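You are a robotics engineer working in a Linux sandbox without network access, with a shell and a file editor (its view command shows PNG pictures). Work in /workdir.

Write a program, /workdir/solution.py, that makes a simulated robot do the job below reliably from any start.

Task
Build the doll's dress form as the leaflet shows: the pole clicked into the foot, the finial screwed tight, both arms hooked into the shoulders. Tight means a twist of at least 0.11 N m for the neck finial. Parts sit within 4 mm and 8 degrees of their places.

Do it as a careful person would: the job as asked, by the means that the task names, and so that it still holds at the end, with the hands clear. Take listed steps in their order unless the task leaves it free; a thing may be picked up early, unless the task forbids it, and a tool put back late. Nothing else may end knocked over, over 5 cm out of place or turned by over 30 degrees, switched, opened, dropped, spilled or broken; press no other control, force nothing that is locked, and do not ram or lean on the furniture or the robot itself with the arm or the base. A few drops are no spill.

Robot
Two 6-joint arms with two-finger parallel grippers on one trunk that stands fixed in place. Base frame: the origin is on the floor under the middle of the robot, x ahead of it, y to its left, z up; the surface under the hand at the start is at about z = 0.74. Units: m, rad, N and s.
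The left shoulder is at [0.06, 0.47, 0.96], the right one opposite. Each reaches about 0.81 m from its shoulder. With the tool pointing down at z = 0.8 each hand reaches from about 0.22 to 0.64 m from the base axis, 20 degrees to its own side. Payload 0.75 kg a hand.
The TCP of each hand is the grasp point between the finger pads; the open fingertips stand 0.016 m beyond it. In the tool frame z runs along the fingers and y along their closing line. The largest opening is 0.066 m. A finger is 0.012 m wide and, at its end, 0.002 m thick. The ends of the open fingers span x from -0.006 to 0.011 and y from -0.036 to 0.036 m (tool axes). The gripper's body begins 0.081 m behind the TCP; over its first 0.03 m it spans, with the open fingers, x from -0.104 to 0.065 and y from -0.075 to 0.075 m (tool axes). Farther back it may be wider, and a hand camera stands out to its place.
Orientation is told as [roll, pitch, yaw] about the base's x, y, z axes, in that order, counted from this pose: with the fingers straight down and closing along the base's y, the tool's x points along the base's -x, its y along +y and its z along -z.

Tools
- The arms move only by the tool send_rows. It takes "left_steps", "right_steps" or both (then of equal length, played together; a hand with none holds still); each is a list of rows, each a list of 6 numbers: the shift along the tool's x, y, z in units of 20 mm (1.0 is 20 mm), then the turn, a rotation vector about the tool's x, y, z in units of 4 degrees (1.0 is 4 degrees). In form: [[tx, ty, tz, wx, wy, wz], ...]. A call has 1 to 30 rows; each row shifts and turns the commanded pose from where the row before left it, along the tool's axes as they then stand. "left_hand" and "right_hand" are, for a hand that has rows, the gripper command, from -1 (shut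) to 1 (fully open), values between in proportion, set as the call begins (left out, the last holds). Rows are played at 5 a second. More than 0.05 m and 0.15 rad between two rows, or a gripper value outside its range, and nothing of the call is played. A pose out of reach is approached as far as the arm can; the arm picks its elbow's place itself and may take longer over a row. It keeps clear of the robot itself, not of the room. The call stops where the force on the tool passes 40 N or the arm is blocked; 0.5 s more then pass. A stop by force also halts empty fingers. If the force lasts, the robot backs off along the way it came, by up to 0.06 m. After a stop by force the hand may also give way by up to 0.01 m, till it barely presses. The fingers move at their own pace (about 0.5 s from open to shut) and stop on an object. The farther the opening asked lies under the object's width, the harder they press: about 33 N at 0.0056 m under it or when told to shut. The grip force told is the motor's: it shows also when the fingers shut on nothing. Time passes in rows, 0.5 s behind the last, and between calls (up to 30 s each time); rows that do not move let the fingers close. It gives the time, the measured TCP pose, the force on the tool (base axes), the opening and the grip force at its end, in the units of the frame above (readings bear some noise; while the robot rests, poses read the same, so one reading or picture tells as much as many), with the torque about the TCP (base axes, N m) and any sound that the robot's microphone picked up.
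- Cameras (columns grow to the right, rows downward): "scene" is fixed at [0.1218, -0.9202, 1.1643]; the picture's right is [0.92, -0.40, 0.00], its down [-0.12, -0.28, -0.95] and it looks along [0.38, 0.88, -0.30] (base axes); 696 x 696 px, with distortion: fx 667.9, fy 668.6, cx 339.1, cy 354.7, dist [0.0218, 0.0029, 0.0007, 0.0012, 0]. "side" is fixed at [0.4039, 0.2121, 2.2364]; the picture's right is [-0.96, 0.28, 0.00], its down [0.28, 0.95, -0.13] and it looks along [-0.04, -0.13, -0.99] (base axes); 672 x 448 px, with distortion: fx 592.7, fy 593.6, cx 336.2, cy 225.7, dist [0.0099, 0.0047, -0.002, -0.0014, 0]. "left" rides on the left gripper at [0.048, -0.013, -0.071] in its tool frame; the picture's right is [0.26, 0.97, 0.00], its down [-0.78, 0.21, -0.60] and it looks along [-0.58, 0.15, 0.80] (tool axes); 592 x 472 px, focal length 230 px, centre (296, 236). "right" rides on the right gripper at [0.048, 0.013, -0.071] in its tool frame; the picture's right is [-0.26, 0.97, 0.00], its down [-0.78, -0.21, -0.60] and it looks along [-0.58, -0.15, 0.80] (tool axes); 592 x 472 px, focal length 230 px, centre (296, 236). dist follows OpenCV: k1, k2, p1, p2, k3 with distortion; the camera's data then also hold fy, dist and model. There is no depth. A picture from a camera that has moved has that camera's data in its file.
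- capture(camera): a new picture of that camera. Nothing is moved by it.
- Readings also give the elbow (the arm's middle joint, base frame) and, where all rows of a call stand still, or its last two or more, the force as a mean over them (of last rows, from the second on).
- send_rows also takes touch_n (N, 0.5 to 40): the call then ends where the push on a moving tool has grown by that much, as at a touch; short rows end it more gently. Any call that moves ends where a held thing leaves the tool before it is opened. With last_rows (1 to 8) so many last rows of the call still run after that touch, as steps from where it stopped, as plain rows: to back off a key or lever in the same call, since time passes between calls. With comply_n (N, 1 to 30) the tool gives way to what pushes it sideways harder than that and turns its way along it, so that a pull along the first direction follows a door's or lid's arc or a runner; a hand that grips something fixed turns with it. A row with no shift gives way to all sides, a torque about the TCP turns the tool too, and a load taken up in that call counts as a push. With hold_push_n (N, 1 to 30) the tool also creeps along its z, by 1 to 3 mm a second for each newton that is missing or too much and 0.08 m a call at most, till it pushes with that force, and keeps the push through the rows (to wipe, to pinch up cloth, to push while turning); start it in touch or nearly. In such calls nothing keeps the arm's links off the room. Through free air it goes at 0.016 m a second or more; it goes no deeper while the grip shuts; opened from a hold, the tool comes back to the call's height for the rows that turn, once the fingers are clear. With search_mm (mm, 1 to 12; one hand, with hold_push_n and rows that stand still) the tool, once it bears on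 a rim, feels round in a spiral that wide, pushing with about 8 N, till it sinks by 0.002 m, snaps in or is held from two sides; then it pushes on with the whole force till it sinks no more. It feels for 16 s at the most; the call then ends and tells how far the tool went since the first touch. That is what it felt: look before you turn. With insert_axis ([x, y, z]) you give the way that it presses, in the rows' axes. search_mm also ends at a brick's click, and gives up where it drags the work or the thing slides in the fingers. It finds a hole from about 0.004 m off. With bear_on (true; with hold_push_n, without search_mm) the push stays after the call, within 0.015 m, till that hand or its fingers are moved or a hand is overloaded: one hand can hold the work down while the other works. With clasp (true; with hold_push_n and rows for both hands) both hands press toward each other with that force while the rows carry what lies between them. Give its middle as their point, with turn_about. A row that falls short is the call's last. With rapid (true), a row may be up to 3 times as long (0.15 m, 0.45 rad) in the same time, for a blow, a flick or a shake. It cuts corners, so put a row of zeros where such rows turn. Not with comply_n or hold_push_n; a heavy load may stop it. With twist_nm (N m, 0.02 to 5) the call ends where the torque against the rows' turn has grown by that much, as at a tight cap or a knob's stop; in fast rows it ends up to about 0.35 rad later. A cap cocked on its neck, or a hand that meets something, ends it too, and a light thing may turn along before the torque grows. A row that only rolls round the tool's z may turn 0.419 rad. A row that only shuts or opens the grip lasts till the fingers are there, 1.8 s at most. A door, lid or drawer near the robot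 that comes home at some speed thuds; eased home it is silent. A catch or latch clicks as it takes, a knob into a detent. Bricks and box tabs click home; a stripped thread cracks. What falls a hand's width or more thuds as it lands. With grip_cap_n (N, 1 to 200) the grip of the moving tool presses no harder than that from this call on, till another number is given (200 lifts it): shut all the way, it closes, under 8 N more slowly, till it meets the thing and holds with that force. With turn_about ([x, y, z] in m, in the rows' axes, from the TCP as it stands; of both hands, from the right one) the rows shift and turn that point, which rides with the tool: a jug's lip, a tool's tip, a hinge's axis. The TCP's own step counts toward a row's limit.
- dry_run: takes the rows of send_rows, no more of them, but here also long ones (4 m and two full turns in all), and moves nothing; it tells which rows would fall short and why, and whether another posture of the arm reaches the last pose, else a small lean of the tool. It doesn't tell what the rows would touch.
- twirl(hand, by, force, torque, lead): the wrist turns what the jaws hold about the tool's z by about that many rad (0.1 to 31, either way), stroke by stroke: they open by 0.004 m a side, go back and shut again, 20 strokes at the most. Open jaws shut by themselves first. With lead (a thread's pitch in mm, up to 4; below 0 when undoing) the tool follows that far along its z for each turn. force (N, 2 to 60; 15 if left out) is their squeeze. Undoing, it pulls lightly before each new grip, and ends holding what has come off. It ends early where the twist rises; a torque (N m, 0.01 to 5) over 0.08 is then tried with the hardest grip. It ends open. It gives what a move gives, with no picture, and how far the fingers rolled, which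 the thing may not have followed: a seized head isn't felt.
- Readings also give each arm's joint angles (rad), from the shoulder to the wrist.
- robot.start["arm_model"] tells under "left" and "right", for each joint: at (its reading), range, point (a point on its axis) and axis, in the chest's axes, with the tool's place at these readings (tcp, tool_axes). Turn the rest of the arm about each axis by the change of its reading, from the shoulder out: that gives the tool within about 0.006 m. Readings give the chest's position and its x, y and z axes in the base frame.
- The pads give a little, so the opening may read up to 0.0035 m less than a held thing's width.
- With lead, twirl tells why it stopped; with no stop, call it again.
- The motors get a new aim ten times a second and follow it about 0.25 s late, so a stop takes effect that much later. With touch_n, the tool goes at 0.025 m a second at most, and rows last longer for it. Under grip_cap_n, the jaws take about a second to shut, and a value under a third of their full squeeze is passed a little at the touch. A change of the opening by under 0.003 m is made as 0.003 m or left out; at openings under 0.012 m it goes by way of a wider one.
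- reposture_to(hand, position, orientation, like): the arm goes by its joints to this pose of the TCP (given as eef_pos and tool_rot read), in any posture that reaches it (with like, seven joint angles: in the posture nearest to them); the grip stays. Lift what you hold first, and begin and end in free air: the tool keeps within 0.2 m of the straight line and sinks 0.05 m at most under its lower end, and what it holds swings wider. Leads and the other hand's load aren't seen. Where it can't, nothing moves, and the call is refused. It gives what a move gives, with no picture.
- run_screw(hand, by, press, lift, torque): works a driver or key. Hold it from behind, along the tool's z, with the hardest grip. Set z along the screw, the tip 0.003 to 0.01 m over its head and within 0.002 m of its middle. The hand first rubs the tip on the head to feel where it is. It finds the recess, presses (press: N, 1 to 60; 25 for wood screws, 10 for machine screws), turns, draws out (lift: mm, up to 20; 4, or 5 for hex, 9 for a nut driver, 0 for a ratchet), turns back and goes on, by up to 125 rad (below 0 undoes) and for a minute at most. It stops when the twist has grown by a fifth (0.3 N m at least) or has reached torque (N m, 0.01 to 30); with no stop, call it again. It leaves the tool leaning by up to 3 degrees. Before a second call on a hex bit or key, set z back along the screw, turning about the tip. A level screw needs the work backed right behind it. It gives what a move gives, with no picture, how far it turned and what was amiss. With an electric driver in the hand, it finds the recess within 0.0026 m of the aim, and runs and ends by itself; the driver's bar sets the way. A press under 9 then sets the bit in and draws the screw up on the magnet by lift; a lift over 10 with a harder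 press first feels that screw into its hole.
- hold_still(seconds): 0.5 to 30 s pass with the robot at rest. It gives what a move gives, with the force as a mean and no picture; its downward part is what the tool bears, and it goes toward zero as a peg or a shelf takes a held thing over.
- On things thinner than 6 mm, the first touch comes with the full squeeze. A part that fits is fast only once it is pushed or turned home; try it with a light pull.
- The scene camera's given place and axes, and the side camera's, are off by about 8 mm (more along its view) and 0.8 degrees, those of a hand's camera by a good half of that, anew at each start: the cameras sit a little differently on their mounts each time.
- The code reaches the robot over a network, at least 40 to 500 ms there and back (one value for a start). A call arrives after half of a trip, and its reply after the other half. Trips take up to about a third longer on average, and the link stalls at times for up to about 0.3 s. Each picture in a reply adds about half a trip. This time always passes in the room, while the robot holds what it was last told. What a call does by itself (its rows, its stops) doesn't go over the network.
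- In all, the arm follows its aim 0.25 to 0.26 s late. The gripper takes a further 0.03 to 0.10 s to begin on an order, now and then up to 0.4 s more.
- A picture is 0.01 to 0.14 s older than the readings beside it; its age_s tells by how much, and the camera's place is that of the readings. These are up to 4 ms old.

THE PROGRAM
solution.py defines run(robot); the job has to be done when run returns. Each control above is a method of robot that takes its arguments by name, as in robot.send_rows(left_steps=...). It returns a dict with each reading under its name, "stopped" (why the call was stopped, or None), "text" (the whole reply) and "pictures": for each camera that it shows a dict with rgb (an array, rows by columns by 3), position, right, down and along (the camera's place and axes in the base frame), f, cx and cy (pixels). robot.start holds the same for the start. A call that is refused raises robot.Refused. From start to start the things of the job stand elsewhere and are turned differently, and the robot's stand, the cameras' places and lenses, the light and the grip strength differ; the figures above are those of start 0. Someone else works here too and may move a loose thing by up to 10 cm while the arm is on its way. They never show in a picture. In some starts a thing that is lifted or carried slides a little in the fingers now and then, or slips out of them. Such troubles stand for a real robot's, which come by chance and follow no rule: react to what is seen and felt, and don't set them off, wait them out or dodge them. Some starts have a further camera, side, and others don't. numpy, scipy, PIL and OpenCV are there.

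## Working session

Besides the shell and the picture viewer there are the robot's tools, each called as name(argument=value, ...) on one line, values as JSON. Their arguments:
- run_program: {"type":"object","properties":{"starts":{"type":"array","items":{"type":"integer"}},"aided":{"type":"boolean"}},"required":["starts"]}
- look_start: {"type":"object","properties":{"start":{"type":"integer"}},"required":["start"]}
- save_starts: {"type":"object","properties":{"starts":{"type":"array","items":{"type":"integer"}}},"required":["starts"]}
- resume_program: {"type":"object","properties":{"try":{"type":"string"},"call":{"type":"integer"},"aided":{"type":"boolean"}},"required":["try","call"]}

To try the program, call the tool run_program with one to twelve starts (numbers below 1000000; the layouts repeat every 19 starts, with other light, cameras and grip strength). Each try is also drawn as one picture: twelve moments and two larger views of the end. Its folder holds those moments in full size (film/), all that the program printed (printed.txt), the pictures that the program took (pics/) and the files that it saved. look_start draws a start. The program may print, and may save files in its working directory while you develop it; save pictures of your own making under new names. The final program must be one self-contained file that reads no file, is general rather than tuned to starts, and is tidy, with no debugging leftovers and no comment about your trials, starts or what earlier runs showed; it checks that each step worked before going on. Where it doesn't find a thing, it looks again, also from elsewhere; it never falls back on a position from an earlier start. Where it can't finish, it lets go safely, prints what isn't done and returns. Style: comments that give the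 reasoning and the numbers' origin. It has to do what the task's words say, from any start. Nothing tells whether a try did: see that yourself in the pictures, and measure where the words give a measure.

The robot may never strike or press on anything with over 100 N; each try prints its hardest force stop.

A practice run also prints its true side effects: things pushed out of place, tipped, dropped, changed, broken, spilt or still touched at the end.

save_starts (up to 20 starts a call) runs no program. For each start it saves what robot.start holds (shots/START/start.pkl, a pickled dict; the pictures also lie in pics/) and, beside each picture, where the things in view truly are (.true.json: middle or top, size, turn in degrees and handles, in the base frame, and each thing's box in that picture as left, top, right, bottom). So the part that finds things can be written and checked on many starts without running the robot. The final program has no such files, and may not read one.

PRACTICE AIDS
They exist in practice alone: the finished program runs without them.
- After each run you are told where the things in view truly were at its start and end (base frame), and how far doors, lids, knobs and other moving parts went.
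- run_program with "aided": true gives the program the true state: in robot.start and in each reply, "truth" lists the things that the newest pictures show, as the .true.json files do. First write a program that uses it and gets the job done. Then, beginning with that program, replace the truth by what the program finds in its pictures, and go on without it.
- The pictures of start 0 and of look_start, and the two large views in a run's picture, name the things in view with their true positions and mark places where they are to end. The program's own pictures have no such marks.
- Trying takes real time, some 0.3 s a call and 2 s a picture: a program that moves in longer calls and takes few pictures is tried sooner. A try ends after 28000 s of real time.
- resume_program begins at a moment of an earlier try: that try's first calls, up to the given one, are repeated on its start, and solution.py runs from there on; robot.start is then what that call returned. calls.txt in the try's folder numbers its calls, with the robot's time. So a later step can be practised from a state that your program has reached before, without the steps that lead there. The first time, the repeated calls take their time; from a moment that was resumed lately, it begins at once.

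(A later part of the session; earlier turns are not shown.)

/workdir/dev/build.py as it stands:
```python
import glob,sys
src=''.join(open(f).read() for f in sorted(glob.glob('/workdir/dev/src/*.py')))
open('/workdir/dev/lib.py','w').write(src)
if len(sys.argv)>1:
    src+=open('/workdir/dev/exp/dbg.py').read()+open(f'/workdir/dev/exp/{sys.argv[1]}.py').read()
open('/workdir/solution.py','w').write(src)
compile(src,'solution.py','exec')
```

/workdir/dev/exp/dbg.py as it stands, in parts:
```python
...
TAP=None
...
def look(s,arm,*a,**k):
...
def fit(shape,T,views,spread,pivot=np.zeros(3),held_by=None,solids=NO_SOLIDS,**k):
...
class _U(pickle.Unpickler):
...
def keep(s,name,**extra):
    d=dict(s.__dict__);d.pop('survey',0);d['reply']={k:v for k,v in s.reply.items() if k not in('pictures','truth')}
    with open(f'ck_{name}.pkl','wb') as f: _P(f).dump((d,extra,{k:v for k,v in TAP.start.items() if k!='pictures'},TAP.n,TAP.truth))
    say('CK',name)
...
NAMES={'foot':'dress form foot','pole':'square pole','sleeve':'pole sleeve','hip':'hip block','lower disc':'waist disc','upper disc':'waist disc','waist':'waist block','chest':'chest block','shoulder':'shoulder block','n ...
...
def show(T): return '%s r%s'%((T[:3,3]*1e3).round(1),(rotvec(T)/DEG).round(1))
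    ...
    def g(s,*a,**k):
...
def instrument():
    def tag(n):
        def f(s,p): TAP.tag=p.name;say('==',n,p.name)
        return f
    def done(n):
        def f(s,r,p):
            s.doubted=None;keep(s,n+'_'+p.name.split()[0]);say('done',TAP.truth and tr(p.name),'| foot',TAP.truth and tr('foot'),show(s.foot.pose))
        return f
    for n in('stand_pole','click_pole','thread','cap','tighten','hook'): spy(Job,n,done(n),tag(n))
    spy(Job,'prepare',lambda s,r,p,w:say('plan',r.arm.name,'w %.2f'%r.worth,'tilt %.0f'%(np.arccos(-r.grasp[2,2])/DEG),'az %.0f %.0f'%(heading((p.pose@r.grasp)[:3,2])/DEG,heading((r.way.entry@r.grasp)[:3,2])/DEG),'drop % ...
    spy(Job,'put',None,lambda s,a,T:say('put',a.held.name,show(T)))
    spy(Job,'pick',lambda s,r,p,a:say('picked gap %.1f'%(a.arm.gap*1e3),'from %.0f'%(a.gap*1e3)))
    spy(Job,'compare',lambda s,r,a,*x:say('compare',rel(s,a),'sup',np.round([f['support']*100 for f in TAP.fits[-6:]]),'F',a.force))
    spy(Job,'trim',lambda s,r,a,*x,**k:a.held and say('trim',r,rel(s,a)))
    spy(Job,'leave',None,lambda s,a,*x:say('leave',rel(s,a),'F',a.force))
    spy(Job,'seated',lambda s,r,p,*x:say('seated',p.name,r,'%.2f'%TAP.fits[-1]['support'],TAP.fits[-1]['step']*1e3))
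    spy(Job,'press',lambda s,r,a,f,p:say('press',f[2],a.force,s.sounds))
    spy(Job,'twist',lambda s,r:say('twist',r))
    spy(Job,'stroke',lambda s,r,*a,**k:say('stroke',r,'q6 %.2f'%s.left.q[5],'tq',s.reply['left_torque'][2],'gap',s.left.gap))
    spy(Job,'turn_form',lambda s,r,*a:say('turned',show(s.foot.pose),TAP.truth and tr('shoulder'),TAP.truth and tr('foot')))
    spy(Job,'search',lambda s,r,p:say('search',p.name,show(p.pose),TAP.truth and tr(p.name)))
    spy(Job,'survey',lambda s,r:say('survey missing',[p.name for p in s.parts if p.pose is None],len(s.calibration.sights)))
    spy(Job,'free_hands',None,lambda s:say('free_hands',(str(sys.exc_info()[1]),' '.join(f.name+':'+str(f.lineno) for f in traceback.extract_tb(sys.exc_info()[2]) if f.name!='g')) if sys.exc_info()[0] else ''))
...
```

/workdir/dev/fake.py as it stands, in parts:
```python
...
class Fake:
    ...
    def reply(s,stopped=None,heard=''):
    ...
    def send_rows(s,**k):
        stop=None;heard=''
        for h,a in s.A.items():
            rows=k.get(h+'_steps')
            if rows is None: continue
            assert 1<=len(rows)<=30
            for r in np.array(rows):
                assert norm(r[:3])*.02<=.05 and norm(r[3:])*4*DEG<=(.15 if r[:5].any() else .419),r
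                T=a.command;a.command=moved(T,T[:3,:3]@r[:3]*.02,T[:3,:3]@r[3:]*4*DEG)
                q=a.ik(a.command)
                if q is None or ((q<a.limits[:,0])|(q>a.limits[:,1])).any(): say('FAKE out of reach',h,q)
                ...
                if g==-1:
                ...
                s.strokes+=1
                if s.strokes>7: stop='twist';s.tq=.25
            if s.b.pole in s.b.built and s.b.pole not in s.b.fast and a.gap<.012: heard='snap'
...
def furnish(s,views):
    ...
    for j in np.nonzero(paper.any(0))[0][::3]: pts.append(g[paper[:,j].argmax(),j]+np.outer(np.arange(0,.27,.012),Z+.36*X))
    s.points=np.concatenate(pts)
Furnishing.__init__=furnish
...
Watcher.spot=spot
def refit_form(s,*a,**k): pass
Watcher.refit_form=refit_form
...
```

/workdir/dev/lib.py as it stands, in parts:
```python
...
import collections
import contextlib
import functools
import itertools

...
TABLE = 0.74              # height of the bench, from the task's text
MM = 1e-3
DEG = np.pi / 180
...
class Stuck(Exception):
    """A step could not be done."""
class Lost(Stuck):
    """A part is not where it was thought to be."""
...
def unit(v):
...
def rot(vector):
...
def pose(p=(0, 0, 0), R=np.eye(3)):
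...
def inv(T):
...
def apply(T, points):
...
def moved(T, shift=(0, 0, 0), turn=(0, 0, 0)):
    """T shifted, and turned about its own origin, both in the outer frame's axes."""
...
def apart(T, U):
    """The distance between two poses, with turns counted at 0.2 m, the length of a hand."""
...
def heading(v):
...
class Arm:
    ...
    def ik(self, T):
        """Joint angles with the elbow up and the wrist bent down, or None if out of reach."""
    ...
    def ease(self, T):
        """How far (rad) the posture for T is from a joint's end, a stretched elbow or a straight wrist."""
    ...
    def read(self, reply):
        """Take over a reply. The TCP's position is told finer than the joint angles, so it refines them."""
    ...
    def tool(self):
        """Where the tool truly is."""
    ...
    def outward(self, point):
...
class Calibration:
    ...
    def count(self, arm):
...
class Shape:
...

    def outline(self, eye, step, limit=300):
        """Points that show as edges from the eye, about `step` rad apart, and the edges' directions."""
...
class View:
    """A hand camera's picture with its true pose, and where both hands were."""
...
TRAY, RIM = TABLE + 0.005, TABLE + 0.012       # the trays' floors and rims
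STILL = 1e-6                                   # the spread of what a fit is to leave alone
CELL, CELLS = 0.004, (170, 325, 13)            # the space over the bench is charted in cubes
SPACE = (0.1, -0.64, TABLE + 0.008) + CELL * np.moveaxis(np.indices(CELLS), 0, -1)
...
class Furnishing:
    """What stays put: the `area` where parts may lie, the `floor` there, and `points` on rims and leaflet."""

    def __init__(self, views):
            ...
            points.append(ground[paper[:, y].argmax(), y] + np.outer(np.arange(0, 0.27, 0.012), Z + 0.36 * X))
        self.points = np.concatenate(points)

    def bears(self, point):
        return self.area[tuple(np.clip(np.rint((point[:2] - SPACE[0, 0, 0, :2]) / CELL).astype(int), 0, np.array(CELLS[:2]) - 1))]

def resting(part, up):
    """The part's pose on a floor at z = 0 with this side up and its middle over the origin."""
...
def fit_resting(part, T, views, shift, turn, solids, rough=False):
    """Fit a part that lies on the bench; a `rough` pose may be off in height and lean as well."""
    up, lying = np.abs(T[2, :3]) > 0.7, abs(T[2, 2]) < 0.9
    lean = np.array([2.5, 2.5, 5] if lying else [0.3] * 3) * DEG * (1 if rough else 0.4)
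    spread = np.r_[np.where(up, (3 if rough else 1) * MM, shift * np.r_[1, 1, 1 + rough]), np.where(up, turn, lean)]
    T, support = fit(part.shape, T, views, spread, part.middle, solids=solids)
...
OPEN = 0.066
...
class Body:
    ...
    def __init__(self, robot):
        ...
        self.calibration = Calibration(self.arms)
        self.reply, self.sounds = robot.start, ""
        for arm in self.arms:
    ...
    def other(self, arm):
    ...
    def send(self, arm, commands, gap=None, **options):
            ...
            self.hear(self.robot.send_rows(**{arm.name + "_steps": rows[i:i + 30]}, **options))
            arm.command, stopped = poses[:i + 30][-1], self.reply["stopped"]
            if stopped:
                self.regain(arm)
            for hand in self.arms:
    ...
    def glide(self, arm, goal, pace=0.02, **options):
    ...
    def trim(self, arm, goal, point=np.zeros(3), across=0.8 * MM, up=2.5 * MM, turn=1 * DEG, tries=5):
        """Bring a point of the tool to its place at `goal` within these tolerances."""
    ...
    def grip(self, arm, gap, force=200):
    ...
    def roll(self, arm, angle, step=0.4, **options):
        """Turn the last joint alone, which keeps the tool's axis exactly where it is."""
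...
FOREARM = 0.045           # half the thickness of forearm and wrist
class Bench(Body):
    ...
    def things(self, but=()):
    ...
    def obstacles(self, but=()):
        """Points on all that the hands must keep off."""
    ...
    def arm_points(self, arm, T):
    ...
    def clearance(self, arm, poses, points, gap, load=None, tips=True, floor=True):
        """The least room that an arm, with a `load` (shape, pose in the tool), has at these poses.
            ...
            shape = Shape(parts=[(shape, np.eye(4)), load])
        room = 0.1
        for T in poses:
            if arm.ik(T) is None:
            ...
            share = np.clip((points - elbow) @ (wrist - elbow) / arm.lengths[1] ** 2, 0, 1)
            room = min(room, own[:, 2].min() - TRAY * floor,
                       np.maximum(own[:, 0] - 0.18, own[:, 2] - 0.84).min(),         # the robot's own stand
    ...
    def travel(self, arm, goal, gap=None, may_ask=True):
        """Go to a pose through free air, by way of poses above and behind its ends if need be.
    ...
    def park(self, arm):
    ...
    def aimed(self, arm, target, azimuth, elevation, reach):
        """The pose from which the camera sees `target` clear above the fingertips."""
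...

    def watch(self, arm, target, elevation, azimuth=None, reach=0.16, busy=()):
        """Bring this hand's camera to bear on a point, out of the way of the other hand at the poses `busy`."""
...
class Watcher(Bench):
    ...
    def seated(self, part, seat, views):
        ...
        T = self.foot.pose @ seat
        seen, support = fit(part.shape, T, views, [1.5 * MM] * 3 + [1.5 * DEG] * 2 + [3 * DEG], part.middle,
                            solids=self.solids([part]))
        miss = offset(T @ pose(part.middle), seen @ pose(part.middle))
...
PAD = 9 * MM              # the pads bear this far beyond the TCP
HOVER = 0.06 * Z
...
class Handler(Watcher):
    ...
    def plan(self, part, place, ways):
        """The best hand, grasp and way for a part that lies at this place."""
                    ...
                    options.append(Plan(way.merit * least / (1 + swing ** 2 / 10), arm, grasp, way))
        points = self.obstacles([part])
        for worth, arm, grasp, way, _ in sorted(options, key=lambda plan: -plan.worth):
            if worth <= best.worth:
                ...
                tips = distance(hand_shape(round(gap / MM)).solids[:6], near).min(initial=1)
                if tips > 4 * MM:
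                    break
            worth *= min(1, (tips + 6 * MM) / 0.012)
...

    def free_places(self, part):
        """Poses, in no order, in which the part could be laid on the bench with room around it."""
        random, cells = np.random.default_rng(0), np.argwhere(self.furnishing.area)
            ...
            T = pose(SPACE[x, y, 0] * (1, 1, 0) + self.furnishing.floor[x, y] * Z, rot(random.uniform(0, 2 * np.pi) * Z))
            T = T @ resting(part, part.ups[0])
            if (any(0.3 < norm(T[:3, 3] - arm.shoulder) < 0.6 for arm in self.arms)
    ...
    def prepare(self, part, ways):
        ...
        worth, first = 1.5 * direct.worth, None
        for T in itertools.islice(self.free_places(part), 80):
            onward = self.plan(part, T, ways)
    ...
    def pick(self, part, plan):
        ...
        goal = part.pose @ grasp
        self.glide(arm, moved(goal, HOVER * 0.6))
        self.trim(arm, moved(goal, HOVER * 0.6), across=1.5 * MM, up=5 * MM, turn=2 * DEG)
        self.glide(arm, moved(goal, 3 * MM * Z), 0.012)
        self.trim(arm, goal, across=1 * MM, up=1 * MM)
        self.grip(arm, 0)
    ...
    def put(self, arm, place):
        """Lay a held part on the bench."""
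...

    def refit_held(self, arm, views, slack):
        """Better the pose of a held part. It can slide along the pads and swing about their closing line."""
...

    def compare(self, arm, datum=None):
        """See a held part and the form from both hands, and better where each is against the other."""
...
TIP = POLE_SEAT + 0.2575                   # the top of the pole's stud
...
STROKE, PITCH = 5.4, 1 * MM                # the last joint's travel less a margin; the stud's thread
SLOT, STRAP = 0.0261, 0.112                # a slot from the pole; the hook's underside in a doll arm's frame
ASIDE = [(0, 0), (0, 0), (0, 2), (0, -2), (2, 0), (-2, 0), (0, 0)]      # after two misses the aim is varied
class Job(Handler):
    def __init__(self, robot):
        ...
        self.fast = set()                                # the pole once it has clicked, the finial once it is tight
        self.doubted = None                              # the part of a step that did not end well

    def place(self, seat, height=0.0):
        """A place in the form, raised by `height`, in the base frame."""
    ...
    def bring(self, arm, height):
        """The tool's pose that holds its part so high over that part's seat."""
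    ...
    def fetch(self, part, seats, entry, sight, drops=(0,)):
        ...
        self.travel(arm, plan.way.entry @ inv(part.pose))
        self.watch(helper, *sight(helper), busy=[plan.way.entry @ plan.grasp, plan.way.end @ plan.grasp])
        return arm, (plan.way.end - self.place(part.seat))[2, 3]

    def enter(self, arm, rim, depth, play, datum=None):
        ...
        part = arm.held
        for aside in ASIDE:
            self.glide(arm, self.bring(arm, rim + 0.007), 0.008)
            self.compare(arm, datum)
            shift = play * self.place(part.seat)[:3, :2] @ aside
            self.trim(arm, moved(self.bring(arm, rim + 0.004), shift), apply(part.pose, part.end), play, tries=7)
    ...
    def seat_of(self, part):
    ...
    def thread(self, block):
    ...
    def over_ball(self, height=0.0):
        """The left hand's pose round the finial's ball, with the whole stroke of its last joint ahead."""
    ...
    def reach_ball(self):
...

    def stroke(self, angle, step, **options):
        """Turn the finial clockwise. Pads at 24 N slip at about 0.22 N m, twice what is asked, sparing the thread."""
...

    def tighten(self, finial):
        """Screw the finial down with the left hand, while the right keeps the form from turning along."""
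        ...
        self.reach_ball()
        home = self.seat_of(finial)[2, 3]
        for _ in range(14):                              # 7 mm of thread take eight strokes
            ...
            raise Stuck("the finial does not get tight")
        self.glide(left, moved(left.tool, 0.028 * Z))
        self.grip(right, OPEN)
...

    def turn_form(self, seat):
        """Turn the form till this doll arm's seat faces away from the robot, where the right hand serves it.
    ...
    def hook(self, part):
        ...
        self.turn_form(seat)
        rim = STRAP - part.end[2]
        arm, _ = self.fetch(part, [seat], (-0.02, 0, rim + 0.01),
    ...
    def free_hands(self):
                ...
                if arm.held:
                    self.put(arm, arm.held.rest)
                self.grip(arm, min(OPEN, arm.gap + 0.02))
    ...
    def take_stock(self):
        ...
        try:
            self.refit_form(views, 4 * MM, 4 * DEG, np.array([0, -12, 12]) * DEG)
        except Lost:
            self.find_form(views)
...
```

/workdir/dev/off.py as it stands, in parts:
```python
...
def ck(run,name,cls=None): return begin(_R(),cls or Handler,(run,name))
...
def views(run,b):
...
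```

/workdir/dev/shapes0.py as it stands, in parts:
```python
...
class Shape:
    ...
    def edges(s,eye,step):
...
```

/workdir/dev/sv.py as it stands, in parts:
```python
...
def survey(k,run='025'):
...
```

View /workdir/pics/v.png

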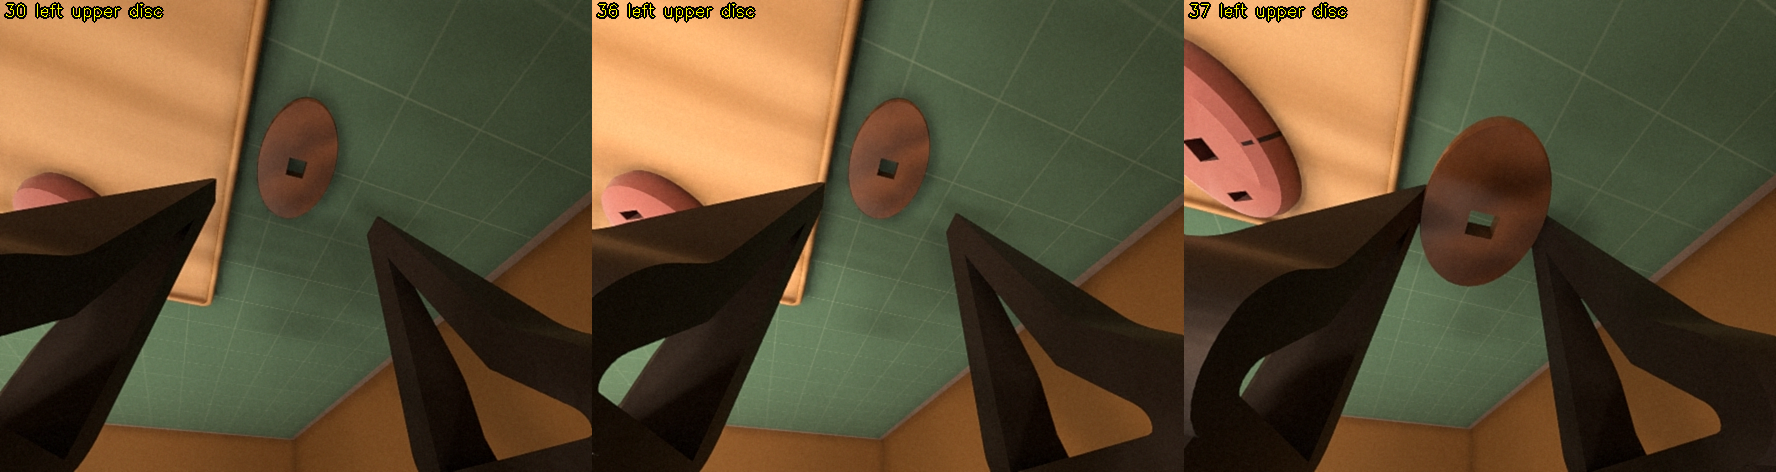

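```bash
cd /workdir/dev; cat > cmp.py <<'E'
# offline re-run of every first compare; error of the estimated part-to-pole offset against the truth
from off import *
import glob,off
np.set_printoptions(precision=1,suppress=True,linewidth=200)
def cases(run):
    cks=sorted(glob.glob(f'/workdir/runs/{run}/ck_*.pkl'),key=os.path.getmtime);S=[]
    for c in cks:
        b,_=ck(run,os.path.basename(c)[3:-4],Job);S.append((off.TAP.n,os.path.basename(c)[3:-4]))
    S.sort();V,L=views(run,b);F=L['fits']
    for i,f in enumerate(F):
        if f['shape']=='form' and i>5 and F[i-1]['held'] and F[i-1]['n']==f['n'] and f['tag']!='pole' and 'arm' not in f['tag']:
            name=[s for n,s in S if n<=f['n']][-1];b,_=ck(run,name,Job);A={a.name:a for a in b.arms};arm=A[F[i-1]['held']]
            io,ifar=[k for k,_ in f['views']];s=L['shots'][ifar]
            for a in b.arms: a.q=s['q'][a.name];a.gap=s['gap'][a.name]
            vs={}
            for k in io,ifar: x=L['shots'][k];vs[x['cam']]=View(x,A[x['cam']].tool@A[x['cam']].mount,A[x['cam']],b.arms);vs[x['cam']].i=k
            part=next(p for p in b.parts if p.name==f['tag']);arm.held=part;part.pose=F[i-5]['T0'];part.seat=b.seat_of(part)
            b.foot.pose=f['T0'];b.look=lambda a,vs=vs:copy.copy(vs[a.name])
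            D=things(s['truth']);tp=min(D.get(NAMES[part.name],[]),key=lambda x:-x['centre'][2],default=None)
            if tp is None or 'square pole' not in D: continue
            true=np.array(tp['centre'][:2])-D['square pole'][0]['centre'][:2]
            yield b,arm,part,true,f['n'],vs
def est(b,arm,part): return apply(arm.tool@part.pose,part.middle)[:2]-apply(b.foot.pose,(TIP-.007)*Z)[:2]
if __name__=='__main__':
    E=[]
    for run in sys.argv[1:]:
        for b,arm,part,true,n,vs in cases(run):
            if os.environ.get('UP'): b.foot.pose=pose(apply(b.foot.pose,TIP*Z)-TIP*Z,rot(heading(b.foot.pose[:3,0])*Z))
            b.compare(arm,*([b.pole] if os.environ.get('D') else []));e=(est(b,arm,part)-true)*1e3
            d=unit((b.foot.pose[:3,3]-vs[b.other(arm).name].camera[:3,3])[:2]);e=np.array([e@d,e@[-d[1],d[0]]]);E.append(e)
            if os.environ.get('V'): print(run,n,part.name,arm.name,'depth,side',e)
    E=np.array(E);print(len(E),'mean',E.mean(0).round(2),'rms',np.sqrt((E**2).mean(0)).round(2).tolist(),'max',np.abs(E).max(0))
E
python3 build.py >/dev/null; V=1 python3 cmp.py 028_start1 028_start2 028_start13 | awk '{printf "%s; ", substr($0,10)} END{print ""}'; UP=1 python3 cmp.py 028_start1 028_start2 028_start13; python3 build.py full
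```

```text
1 94 sleeve right depth,side [-0.5  0. ]; 1 117 hip left depth,side [ 0.3 -0. ]; 1 137 lower disc left depth,side [-0.4  0.9]; 1 156 waist left depth,side [-0.3  1. ]; 1 211 upper disc left depth,side [-1.7  0.6]; 1 232 chest left depth,side [-0.8  0.5]; 1 256 shoulder left depth,side [-0.6  1.1]; 1 278 neck right depth,side [ 0.1 -0.4]; 1 298 finial right depth,side [-0.1 -0.3]; 2 84 sleeve right depth,side [-0.7  0.1]; 2 94 sleeve right depth,side [-0.6 -0.2]; 2 102 sleeve right depth,side [-0.9 -0.1]; 2 110 sleeve right depth,side [-0.3 -0.3]; 2 119 sleeve right depth,side [-0.6  0.5]; 2 126 sleeve right depth,side [-0.9  0.2]; 2 170 hip left depth,side [1.  0.3]; 2 179 hip left depth,side [-0.6  0.9]; 2 186 hip left depth,side [1.1 0.9]; 2 194 hip left depth,side [1.2 0.3]; 2 201 hip left depth,side [1.7 0.3]; 2 208 hip left depth,side [-0.4  0.7]; 2 218 hip left depth,side [-0.1  0.2]; 2 260 hip left depth,side [0.  0.3]; 2 298 lower disc left depth,side [-1.3  0.6]; 2 319 waist left depth,side [-1.   0.3]; 2 342 upper disc left depth,side [0.2 0.6]; 2 366 chest left depth,side [-1.1  0.5]; 2 389 shoulder left depth,side [-0.8  0.1]; 2 414 neck right depth,side [-1.1 -0.6]; 2 421 neck right depth,side [-0.1 -0.7]; 2 429 neck right depth,side [-0.5 -0.2]; 2 456 finial right depth,side [-0.1 -0.6]; 13 122 sleeve right depth,side [ 0.6 -0.3]; 13 130 sleeve right depth,side [0.1 0.2]; 13 138 sleeve right depth,side [-0.3 -0.3]; 13 146 sleeve right depth,side [ 0.4 -0.1]; 13 155 sleeve right depth,side [ 0.1 -0.1]; 13 162 sleeve right depth,side [-0.   0.1]; 13 211 hip left depth,side [-0.1  0.7]; 13 236 lower disc left depth,side [0.1 0.6]; 13 258 waist left depth,side [1.4 0.2]; 13 284 upper disc left depth,side [-0.   0.7]; 13 306 chest left depth,side [0.1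 0.8]; 13 330 shoulder left depth,side [-1.7  1.1]; 13 343 shoulder left depth,side [-0.9  1.7]; 13 352 shoulder left depth,side [-0.3  1.5]; 13 364 shoulder left depth,side [0.1 1.2]; 13 372 shoulder left depth,side [-1.   0.3]; 13 381 shoulder left depth,side [-1.5  0.5]; 13 388 shoulder left depth,side [-1.2  1.4]; -0.3  0.3] rms [0.8, 0.66] max [1.7 1.7]; 
50 mean [-0.   0.2] rms [0.62, 0.45] max [1.8 1. ]
```

```bash
cd /workdir/dev; cp -r src src_028; cat > ed.py <<'E'
import sys
def sub(f,a,b,n=1):
    p='/workdir/dev/src/'+f+'.py';s=open(p).read()
    assert s.count(a)==n,(f,s.count(a),a[:80]);open(p,'w').write(s.replace(a,b))
def block(f,start,end,new):
    "replace from the text `start` up to (not including) the text `end`"
    p='/workdir/dev/src/'+f+'.py';s=open(p).read()
    assert s.count(start)==1,(f,s.count(start),start);i=s.index(start);j=s.index(end,i+1) if end else len(s)
    open(p,'w').write(s[:i]+new+s[j:])
E
python3 - <<'E'
from ed import *
sub('a_head','import contextlib\n','import contextlib\nimport copy\n')
sub('d_shape','''    def outline(self, eye, step, limit=300):''','''    def above(self, z):
        """The same thing with only those edges that reach over this height."""
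        shape, keep = copy.copy(self), self.edges[:, :2, 2].max(1) > z
        shape.edges, shape.sharp = self.edges[keep], self.sharp[keep]
        return shape

    def outline(self, eye, step, limit=300):''')
# chart and walls
sub('f_wchart','CELL, CELLS = 0.004, (170, 325, 13) ','CELL, CELLS = 0.004, (170, 365, 13) ')
sub('f_wchart','''    """What stays put: the `area` where parts may lie, the `floor` there, and `points` on rims and leaflet."""''',
'''    """What stays put: the `area` where parts may lie, the `floor` there, `points` to keep off and the `wall`."""''')
sub('f_wchart','''        self.points = np.concatenate(points)

    def bears''','''        # A wall rises at the mat's left end. Sewing things, up to 0.08 m high, lie beyond its right end.
        right, self.wall = ground[mat][:, 1].min(), ground[mat][:, 1].max()
        points += [ground[::4, 0] * (1, 0, 0) + (0, right - 0.02, TABLE + z) for z in (0.02, 0.05, 0.08)]
        self.points = np.concatenate(points)

    def bears''')
sub('f_wchart','''    up, lying = np.abs(T[2, :3]) > 0.7, abs(T[2, 2]) < 0.9
    lean = np.array([2.5, 2.5, 5] if lying else [0.3] * 3) * DEG * (1 if rough else 0.4)
''','''    up, lying = np.abs(T[2, :3]) > 0.7, abs(T[2, 2]) < 0.9
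    lean = np.array([2.5, 2.5, 5]) * DEG * (1 if rough else 0.4) if lying else STILL
''')
sub('h_room','''            room = min(room, own[:, 2].min() - TRAY * floor,''','''            room = min(room, own[:, 2].min() - TRAY * floor, wall - max(own[:, 1].max(), wrist[1] + FOREARM),''')
sub('h_room','''        room = 0.1
''','''        room, wall = 0.1, self.furnishing.wall if self.furnishing else np.inf
''')
block('h_room','    def watch(self','XXXX' and None,'''    def watch(self, arm, target, elevation, azimuth=None, reach=0.16, busy=(), anew=False):
        """Bring this hand's camera to bear on a point, out of the way of the other hand at the poses `busy`.

        With `anew` it looks from another side than it does now.
        """
        if arm.held:
            raise Stuck("the %s hand is not free" % arm.name)
        other = self.other(arm)
        points = np.concatenate([self.obstacles()] + [self.arm_points(other, T) for T in [other.tool, *busy]])
        azimuth = arm.outward(target) if azimuth is None else azimuth
        options = sorted(itertools.product((0, -20, 20, -40, 40, -60, 60), (0, 15, -15, 30), (0, 2, 4, 7, 11)),
                         key=lambda o: abs(o[0]) / 10 + abs(o[1]) / 5 + o[2])
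        for turn, rise, further in options:
            T = self.aimed(arm, target, azimuth + turn * DEG, elevation + rise * DEG, reach + further * 0.01)
            if anew and T[:3, 1] @ arm.tool[:3, 1] > np.cos(35 * DEG):
                continue
            if arm.ease(T) > 0.1 and self.clearance(arm, [T], points, OPEN) > 0.025:
                if apart(arm.tool, T) > 0.015 or arm.gap < 0.06:
                    self.travel(arm, T, OPEN, may_ask=False)
                return
        raise Stuck("no place to look from")
''')
sub('i_search','''        seen, support = fit(part.shape, T, views, [1.5 * MM] * 3 + [1.5 * DEG] * 2 + [3 * DEG], part.middle,
                            solids=self.solids([part]))''','''        # Its lower edge is left out, since the top of the block below would pass for it.
        seen, support = fit(part.shape.above(1 * MM), T, views, [1.5 * MM] * 3 + [1.5 * DEG] * 2 + [3 * DEG],
                            part.middle, solids=self.solids([part]))''')
sub('j_hand','''                if tips > 4 * MM:
''','''                if tips > 10 * MM:
''')
sub('j_hand','''    def free_places(self, part):
        """Poses, in no order, in which the part could be laid on the bench with room around it."""''',
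'''    def free_places(self, part, like):
        """Poses, in no order, in which the part could lie on the bench as it does at `like`, with room around it."""''')
sub('j_hand','''        points = self.obstacles([part])
        for x, y in random''','''        points, up = self.obstacles([part]), max(part.ups, key=lambda up: up @ like[2, :3])
        for x, y in random''')
sub('j_hand','resting(part, part.ups[0])','resting(part, up)')
sub('j_hand','self.free_places(part), 80','self.free_places(part, part.pose), 80')
sub('j_hand','''        self.glide(arm, moved(goal, HOVER * 0.6))
        self.trim(arm, moved(goal, HOVER * 0.6), across=1.5 * MM, up=5 * MM, turn=2 * DEG)
        self.glide(arm, moved(goal, 3 * MM * Z), 0.012)
        self.trim(''','''        for gap in plan.gap, part.width + 4 * MM:        # a finger that lands on a rim may pass it closer in
            self.glide(arm, moved(goal, HOVER * 0.6), gap=gap)
            self.trim(arm, moved(goal, HOVER * 0.6), across=1 * MM, up=5 * MM, turn=2 * DEG)
            self.glide(arm, moved(goal, 3 * MM * Z), 0.012, free=False)
            if (arm.tool - goal)[2, 3] < 7 * MM:
                break
        else:
            raise Lost("the fingers do not get round the %s" % part.name)
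        self.trim(''')
sub('j_hand','''    def refit_held(self''','''    def put_back(self, arm):
        """Lay a held part where it came from, or else anywhere that the hand can set it as it holds it."""
        part, points = arm.held, self.obstacles([arm.held])
        for T in itertools.chain([part.rest], self.free_places(part, part.rest)):
            poses = [moved(T, k * HOVER) @ inv(part.pose) for k in (0, 1)]
            if min(map(arm.ease, poses)) > 0.03 and self.clearance(arm, poses, points, arm.gap, tips=False) > 5 * MM:
                return self.put(arm, T)
        raise Stuck("there is no place to put the %s down" % part.name)

    def refit_held(self''')
block('j_hand','    def compare(self',None,'''    def compare(self, arm, datum=None, step_aside=None):
        """See a held part and the form from both hands, and better where each is against the other.

        `step_aside` takes the other hand to a second place to look from, which tells depth.
        """
        own, far, part = self.look(arm), [self.look(self.other(arm))], arm.held
        part.pose, support = max((self.refit_held(arm, [own], slack) for slack in (1, 2, 4)), key=lambda f: f[1])
        if support < 0.4:
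            raise Lost("the %s has shifted in the fingers" % part.name)
        if step_aside:
            with contextlib.suppress(Stuck):
                step_aside()
                far.append(self.look(self.other(arm)))
        # The arms' readings disagree by a few millimetres, so the far views are set right by the part itself.
        place = arm.tool @ part.pose
        seen, _ = fit(part.shape, place, far, [2 * MM] * 3 + [STILL] * 3, solids=self.solids([part]))
        for view in far:
            view.camera = moved(view.camera, (place - seen)[:3, 3])
        part.pose, _ = self.refit_held(arm, [own] + far, 0.7)
        self.refit_form([own] + far, turn=2 * DEG if datum else STILL, datum=datum)
''')
# job
sub('k_job','''        self.doubted = None                              # the part of a step that did not end well
''','''        self.doubted = None                              # the part of a step that did not end well
        self.look_on = None                              # takes the free hand to where it sees a part go in
''')
sub('k_job','''        self.watch(helper, *sight(helper), busy=[plan.way.entry @ plan.grasp, plan.way.end @ plan.grasp])
''','''        self.look_on = functools.partial(self.watch, helper, *sight(helper),
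                                         busy=[plan.way.entry @ plan.grasp, plan.way.end @ plan.grasp])
        self.look_on()
''')
sub('k_job','''        for aside in ASIDE:
            self.glide(arm, self.bring(arm, rim + 0.007), 0.008)
            self.compare(arm, datum)
''','''        for misses, aside in enumerate(ASIDE):
            self.glide(arm, self.bring(arm, rim + 0.007), 0.008)
            # A hand that holds a block sees the form too, and with the other hand's view that tells depth.
            plain = part in self.blocks + [self.finial] and not misses
            self.compare(arm, datum, None if plain else functools.partial(self.look_on, anew=True))
''')
block('k_job','    def stroke(self','    def tighten(self','''    def take_ball(self):
        """Pads at 28 N slip on the ball at about 0.22 N m, twice what is asked, which spares the thread."""
        self.trim(self.left, self.over_ball(), PAD * Z, across=0.8 * MM, up=1.5 * MM, turn=2 * DEG, tries=3)
        self.grip(self.left, 0, 28)
        if abs(self.left.gap - 0.02) > 4 * MM:
            raise Lost("the finial was missed")

''')
block('k_job','''        home = self.seat_of(finial)[2, 3]''','''        self.glide(left, moved(left.tool, 0.028 * Z))''','''        home, stops = self.seat_of(finial)[2, 3], 0
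        for _ in range(16):                              # 7 mm of thread take eight strokes
            # The last half turn runs stiffly at 0.08 N m. A stop on torque counts only if a slow stroke repeats it.
            height = self.built[finial][2, 3]
            angle, step = (1.2, 0.042) if stops else (STROKE, 0.4 if height > home + 1.5 * MM else 0.2)
            self.take_ball()
            self.roll(left, angle, step, twist_nm=0.15)
            stops = stops + 1 if "torque" in self.stopped else 0
            self.built[finial] = pose(max(home, height - PITCH * angle / (2 * np.pi)) * Z)
            if stops == 2:
                self.roll(left, 0.12, 0.04)              # the wrist springs back a little at a stop
            self.grip(left, 0.034)
            if stops == 2:
                break
            self.roll(left, left.ik(left.command)[5] - STROKE / 2)
        else:
            raise Stuck("the finial does not get tight")
''')
block('k_job','    def turn_form(self','        rim = STRAP - part.end[2]','''    def turn_left(self, seat, facing):
        """How far the form has to turn clockwise till a doll arm's seat lies toward `facing`."""
        return (heading(-self.place(seat)[:3, 0]) - facing + 12 * DEG) % (2 * np.pi) - 12 * DEG

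    def turn_form(self, seat, facing):
        """Turn the form by its finial, the way that tightens it. It is lifted a little, or the pads would slip."""
        left = self.left
        for _ in range(4):
            angle = min(self.turn_left(seat, facing), STROKE)
            if angle < 12 * DEG:
                return
            self.park(self.right)
            self.reach_ball()
            self.take_ball()
            start = left.tool[:3, 3]
            self.glide(left, moved(left.tool, 0.01 * Z), 0.004, free=False)      # the arm sags by half of that
            self.roll(left, angle, 0.12)
            self.glide(left, pose(start, left.tool[:3, :3]), 0.003, free=False)
            self.grip(left, 0.034)
            self.glide(left, moved(left.tool, 0.028 * Z))
            self.watch(left, apply(self.foot.pose, 0.235 * Z), 45 * DEG, -85 * DEG, 0.14)
            self.refit_form([self.look(left)], 3 * MM, 5 * DEG, np.arange(-angle, 10 * DEG, 12 * DEG)[:15])
        raise Stuck("the form does not turn")

    def hook(self, part):
        """Hook a doll arm in. It lies on its side, so the form is turned till the right hand can serve it as it is."""
        shoulder, facing = self.built[self.shoulder], 0 if part.pose[2, 1] > 0 else np.pi
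        seats = [shoulder @ turn @ pose((-SLOT - part.end[0], 0, self.shoulder.height - STRAP))
                 for turn in self.shoulder.turns]
        taken = [self.built[other] for other in self.doll_arms if other in self.built]
        seat = min((S for S in seats if all(apart(S, T) > 0.03 for T in taken)), key=lambda S: self.turn_left(S, facing))
        self.turn_form(seat, facing)
''')
sub('k_job','''                    self.put(arm, arm.held.rest)''','''                    self.put_back(arm)''')
sub('k_job','''        try:
            self.refit_form(views, 4 * MM, 4 * DEG, np.array([0, -12, 12]) * DEG)''','''        try:
            self.refit_form(views, 4 * MM, 4 * DEG, np.array([0, -12, 12]) * DEG)''')
sub('g_move','''        self.reply, self.sounds = robot.start, ""''','''        self.reply, self.sounds, self.stopped = robot.start, "", ""''')
sub('g_move','''            arm.command, stopped = poses[:i + 30][-1], self.reply["stopped"]
            if stopped:''','''            arm.command, self.stopped = poses[:i + 30][-1], self.reply["stopped"] or ""
            if self.stopped:''')
sub('g_move','''            if stopped:
                return False''','''            if self.stopped:
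                return False''')
E
sed -i "/spy(Job,'twist'/d; s/spy(Job,'stroke',lambda s,r,\*a,\*\*k:say('stroke',r,/spy(Job,'roll',lambda s,r,a,x,*y,**k:x>0 and say('roll %.1f'%x,r,/" exp/dbg.py
sed -i "s/d=dict(s.__dict__);d.pop('survey',0);/d=dict(s.__dict__);d.pop('survey',0);d['look_on']=None;/" exp/dbg.py
sed -i "s/stop='twist'/stop='the torque grew'/; s/^    s.points=np.concatenate(pts)/    s.points=np.concatenate(pts+[g[::4,0]*(1,0,0)+(0,f[1]-.6,TABLE+z) for z in(.02,.05,.08)]);s.wall=f[1]+.64/" fake.py
python3 build.py >/dev/null; cat > t11.py <<'E'
from sv import *
for k in map(int,sys.argv[1:]):
    b,V,D=survey(k);F=Furnishing(V);f=D['dress form foot'][0]['centre'];g=SPACE[:,:,0][F.area]
    print(k,f,'wall %.3f'%(F.wall-f[1]),'right %.3f (%.3f)'%(F.points[-1,1]-f[1],F.points[-1,1]),'x %.3f %.3f'%(g[:,0].min()-f[0],g[:,0].max()-f[0]))
E
python3 t11.py 1 2 3 5 8 10 13 15
```

```text
1 [0.43, 0.01, 0.754] wall 0.606 right -0.606 (-0.596) x -0.214 0.346
2 [0.48, 0.01, 0.754] wall 0.606 right -0.606 (-0.596) x -0.220 0.296
3 [0.43, 0.01, 0.754] wall 0.606 right -0.610 (-0.600) x -0.202 0.346
5 [0.43, 0.01, 0.754] wall 0.606 right -0.610 (-0.600) x -0.210 0.346
8 [0.43, 0.11, 0.754] wall 0.602 right -0.614 (-0.504) x -0.210 0.346
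10 [0.38, 0.11, 0.754] wall 0.602 right -0.614 (-0.504) x -0.204 0.396
13 [0.53, 0.06, 0.754] wall 0.600 right -0.612 (-0.552) x -0.214 0.246
15 [0.53, 0.01, 0.754] wall 0.602 right -0.606 (-0.596) x -0.214 0.246
```

```bash
cd /workdir/dev; python3 - <<'E'
from ed import *
sub('f_wchart','''        # A wall rises at the mat's left end. Sewing things, up to 0.08 m high, lie beyond its right end.
        right, self.wall = ground[mat][:, 1].min(), ground[mat][:, 1].max()
''','''        # A wall rises behind the border at the mat's left end. Sewing things lie beyond its right end.
        right, self.wall = ground[mat][:, 1].min(), ground[mat][:, 1].max() + 0.01
''')
E
sed -i 's/s.wall=f\[1\]+.64/s.wall=f[1]+.612/' fake.py; python3 build.py >/dev/null; (python3 -u fake.py 0 1 2 3 4 5 6 7 8 9 > /tmp/f1.txt 2>&1 &  python3 -u fake.py 10 11 12 13 14 15 16 17 18 > /tmp/f2.txt 2>&1; wait); cat /tmp/f1.txt /tmp/f2.txt | cut -c1-330
```

```text
Trouble: no free way for the left hand.
build:1666 thread:1494 fetch:1391 watch:1093 travel:1062 sleeve
start 0 calls 67 sim 137 cpu 3 left ['sleeve', 'hip', 'lower disc', 'waist', 'upper disc', 'chest', 'shoulder', 'neck', 'finial', 'finial', 'first arm', 'second arm'] foot [340.  70.]
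r.18/80/180>90 r.37/60/80>90
Trouble: the form does not turn.
build:1666 hook:1596 turn_form:1587 first arm
start 1 calls 343 sim 746 cpu 8 left ['first arm', 'second arm'] foot [340.  50.]
r.29/70/180>-0 r.23/55/75>90 l.09/55/-90>-90 l.12/35/-142>-90d36 l.40/50/-90>-90 l.12/0/0>0d12 l.47/20/-90>-90 l.40/5/28>-90 r.38/35/-33>15 r.46/40/-15>15
Trouble: the form does not turn.
build:1666 hook:1596 turn_form:1587 first arm
start 2 calls 359 sim 786 cpu 9 left ['first arm', 'second arm'] foot [340.  50.]
r.22/75/180>-0 r.26/60/42>120 l.21/55/-90>-90 PUT l.17/35/-104>-90d36 l.32/50/-90>-90 l.38/35/-121>-90 l.35/25/-90>-90 l.41/10/-90>-90 r.32/30/41>60 r.40/35/-15>15
Trouble: the form does not turn.
build:1666 hook:1596 turn_form:1587 first arm
start 3 calls 360 sim 790 cpu 13 left ['first arm', 'second arm'] foot [340.  50.]
r.29/70/180>-0 r.37/60/75>90 PUT l.17/55/62>-90 l.11/35/-91>-90d36 l.40/50/-89>-90 l.09/35/-44>-90 l.48/15/-89>-90 l.46/5/-89>-90 r.44/40/73>105 r.46/40/-15>15
Trouble: the form does not turn.
build:1666 hook:1596 turn_form:1587 first arm
start 4 calls 345 sim 749 cpu 10 left ['first arm', 'second arm'] foot [340.  50.]
r.29/70/180>-0 r.11/55/65>75 l.09/55/-90>-90 l.14/35/-107>-90d36 l.40/50/-90>-90 l.42/35/-80>-90 l.47/20/-90>-90 l.47/5/-90>-90 r.43/30/90>90 r.46/40/-15>15
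Trouble: the form does not turn.
build:1666 hook:1596 turn_form:1587 first arm
start 5 calls 357 sim 765 cpu 17 left ['first arm', 'second arm'] foot [340.  50.]
r.29/70/180>-0 r.22/60/-13>-0 l.08/55/-90>-90 l.11/35/-145>-90d36 l.40/50/-90>-90 PUT l.16/0/0>0d12 l.47/20/-90>-90 l.47/5/-90>-90 r.43/35/61>105 r.46/40/-15>15
Trouble: the form does not turn.
build:1666 hook:1596 turn_form:1587 first arm
start 6 calls 369 sim 803 cpu 15 left ['first arm', 'second arm'] foot [340.  50.]
r.29/70/180>-0 r.30/60/101>90 PUT l.21/55/-32>-90 PUT l.19/45/-141>-90d24 l.40/50/-90>-90 l.11/0/0>0d12 l.47/20/-90>-90 l.47/5/-90>-90 r.43/30/90>90 r.46/40/-15>15
Trouble: the form does not turn.
build:1666 hook:1596 turn_form:1587 first arm
start 7 calls 370 sim 801 cpu 53 left ['first arm', 'second arm'] foot [340.  50.]
r.34/65/180>-0 r.26/60/73>90 PUT l.22/55/-86>-90 PUT l.11/30/-169>-90d36 l.29/45/-90>-90 l.16/0/0>0d12 l.47/15/-90>-90 l.46/10/-90>-90 r.20/20/10>60 r.45/40/-15>15
Trouble: no free way for the left hand.
build:1666 thread:1494 fetch:1391 watch:1093 travel:1062 sleeve
start 8 calls 67 sim 139 cpu 3 left ['sleeve', 'hip', 'lower disc', 'waist', 'upper disc', 'chest', 'shoulder', 'neck', 'finial', 'finial', 'first arm', 'second arm'] foot [340.  70.]
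r.12/80/180>90 r.20/60/56>120
Trouble: the form does not turn.
build:1666 hook:1596 turn_form:1587 first arm
start 9 calls 343 sim 742 cpu 9 left ['first arm', 'second arm'] foot [340.  50.]
r.22/75/180>-0 r.26/60/42>120 l.21/55/-90>-90 l.21/50/-115>-90d12 l.38/50/-90>-90 l.39/35/-115>-90 l.35/25/-90>-90 l.41/10/-90>-90 r.40/25/75>75 r.40/35/-15>15
Trouble: no free way for the left hand.
build:1666 thread:1494 fetch:1391 watch:1093 travel:1062 sleeve
start 10 calls 67 sim 140 cpu 3 left ['sleeve', 'hip', 'lower disc', 'waist', 'upper disc', 'chest', 'shoulder', 'neck', 'finial', 'finial', 'first arm', 'second arm'] foot [340.  70.]
r.17/80/180>90 r.31/60/107>90
Trouble: no free way for the left hand.
build:1666 thread:1494 fetch:1391 watch:1093 travel:1062 sleeve
start 11 calls 67 sim 141 cpu 3 left ['sleeve', 'hip', 'lower disc', 'waist', 'upper disc', 'chest', 'shoulder', 'neck', 'finial', 'finial', 'first arm', 'second arm'] foot [340.  70.]
r.12/80/180>90 r.24/60/47>105
Trouble: the form does not turn.
build:1666 hook:1596 turn_form:1587 first arm
start 12 calls 356 sim 774 cpu 12 left ['first arm', 'second arm'] foot [340.  50.]
r.29/70/180>-0 r.34/60/-63>30 PUT l.21/55/-32>-90 l.13/35/-138>-90d36 l.31/50/-90>-90 l.41/35/-90>-90 l.47/20/-90>-90 l.47/5/-90>-90 r.41/25/-18>45 r.46/40/-15>15
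Trouble: the form does not turn.
build:1666 hook:1596 turn_form:1587 first arm
start 13 calls 344 sim 743 cpu 8 left ['first arm', 'second arm'] foot [360.  70.]
r.02/85/180>90 r.33/60/45>90 l.31/55/-90>-90 l.25/50/-98>-90d12 l.40/50/-90>-90 l.40/35/-91>-90 l.24/25/-90>-90 l.28/5/-93>-90 r.32/30/43>45 r.30/30/30>60
Trouble: the form does not turn.
build:1666 hook:1596 turn_form:1587 first arm
start 14 calls 341 sim 734 cpu 7 left ['first arm', 'second arm'] foot [340.  50.]
r.29/70/180>-0 r.38/60/-50>30 l.06/55/-88>-90 l.13/50/-122>-90d12 l.29/45/-88>-90 l.40/35/-135>-90 l.48/15/-88>-90 l.46/10/-88>-90 r.36/30/-30>60 r.46/40/-15>15
Trouble: the form does not turn.
build:1666 hook:1596 turn_form:1587 first arm
start 15 calls 355 sim 770 cpu 8 left ['first arm', 'second arm'] foot [360.  50.]
r.13/80/180>-0 r.29/60/60>90 l.34/55/-90>-90 PUT l.15/35/-145>-90d36 l.38/50/-90>-90 l.16/10/21>-90d12 l.18/35/-90>-90 l.26/15/-90>-90 r.33/30/60>60 r.34/25/30>60
Trouble: the form does not turn.
build:1666 hook:1596 turn_form:1587 first arm
start 16 calls 356 sim 768 cpu 10 left ['first arm', 'second arm'] foot [340.  50.]
r.29/70/180>-0 r.27/55/67>90 l.09/55/-90>-90 PUT l.19/45/-141>-90d24 l.40/50/-90>-90 l.19/35/-36>-90 l.47/20/-90>-90 l.47/5/-90>-90 r.43/30/90>90 r.46/40/-15>15
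Trouble: the form does not turn.
build:1666 hook:1596 turn_form:1587 first arm
start 17 calls 356 sim 767 cpu 29 left ['first arm', 'second arm'] foot [340.  50.]
r.29/70/180>-0 r.38/60/-44>30 l.08/55/-90>-90 PUT l.13/35/-150>-90d36 l.31/50/-90>-90 l.41/35/-90>-90 l.47/20/-90>-90 l.47/5/-90>-90 r.44/40/-62>15 r.46/40/-15>15
Trouble: no free way for the left hand.
build:1666 thread:1494 fetch:1391 watch:1093 travel:1062 sleeve
start 18 calls 67 sim 138 cpu 3 left ['sleeve', 'hip', 'lower disc', 'waist', 'upper disc', 'chest', 'shoulder', 'neck', 'finial', 'finial', 'first arm', 'second arm'] foot [340.  70.]
r.18/80/180>90 r.15/55/47>120
```

```bash
cd /workdir/dev; sed -i 's/^def refit_form(s,\*a,\*\*k): pass/def refit_form(s,v,sh=0,turn=0,turns=(0,),datum=None): s.foot.pose=moved(s.foot.pose,turn=turns[0]*Z)/' fake.py; cat > t12.py <<'E'
import sys
src=open('fake.py').read().replace("for k in map(int,sys.argv[1:]):","""
_cl=Bench.clearance;LOG=[]
def cl(s,arm,poses,*a,**k):
    r=_cl(s,arm,poses,*a,**k);LOG.append((arm.name,len(poses),r,poses));return r
Bench.clearance=cl
_tv=Bench.travel
def tv(s,arm,goal,*a,**k):
    LOG.clear()
    try: return _tv(s,arm,goal,*a,**k)
    except Stuck:
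        print(arm.name,show(arm.tool),show(goal),arm.ik(arm.tool),arm.ik(goal),'other',show(s.other(arm).tool));print([(n,round(r*1e3)) for _,n,r,_ in LOG]);raise
Bench.travel=tv
for k in map(int,sys.argv[1:]):""")
exec(src)
E
python3 t12.py 0
```

```text
left [280.2  70.  824.5] r[  0. 120.   0.] [ 299.   113.8 1061.6] r[ 36.5 115.6 -21. ] [ 1.5  0.6  1.9 -1.3  1.1  2.4] [ 1.2 -0.2  2.1 -1.1  0.6  1.4] other [ 340.    62.3 1072. ] r[-90.7  90.7  52.4]
[(1, -19), (1, 59), (1, 24), (1, -1), (1, 69), (1, -31), (1, 75), (1, 100), (1, 100), (1, 100), (1, 75), (1, 100), (1, 100), (1, 100), (1, 75), (1, 100), (1, 100), (1, 100), (1, 24), (1, -1), (1, 69), (1, -31), (1, 75), (1, 100), (1, 100), (1, 100), (1, 75), (1, 100), (1, 100), (1, 100), (1, 75), (1, 100), (1, 100), (1, 100), (14, -18929419), (23, -404949976429), (19, -3880241411), (26, -9314523970270), (20, -11799640424), (16, -165464165), (18, -1747492904), (47, -131852424717194921771008), (25, -3256831158722), (21, -40207792083), (27, -29311480428501), (22, -120623376249), (27, -34395902826879), (23, -424640775640), (29, -309563125441907), (24, -1273922326921), (48, -395557274151584798867456), (49, -1186671822454754396602368), (51, -10680046402092788629897216), (52, -32040139206278363742208000), (49, -919825314554836405977088), (51, -9714418892240820826537984), (50, -2759475943664509352148992), (51, -8278427830993528056446976), (53, -74505850478941756802990080), (54, -223517551436825253229101056), (52, -29143256676722464627097600), (53, -87429770030167380996390912), (55, -786867930271506532046733312), (56, -2360603790814519458701246464)]
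Trouble: no free way for the left hand.
build:1666 thread:1494 fetch:1391 watch:1093 tv:98 travel:1062 sleeve
start 0 calls 67 sim 137 cpu 3 left ['sleeve', 'hip', 'lower disc', 'waist', 'upper disc', 'chest', 'shoulder', 'neck', 'finial', 'finial', 'first arm', 'second arm'] foot [340.  70.]
r.18/80/180>90 r.37/60/80>90
```

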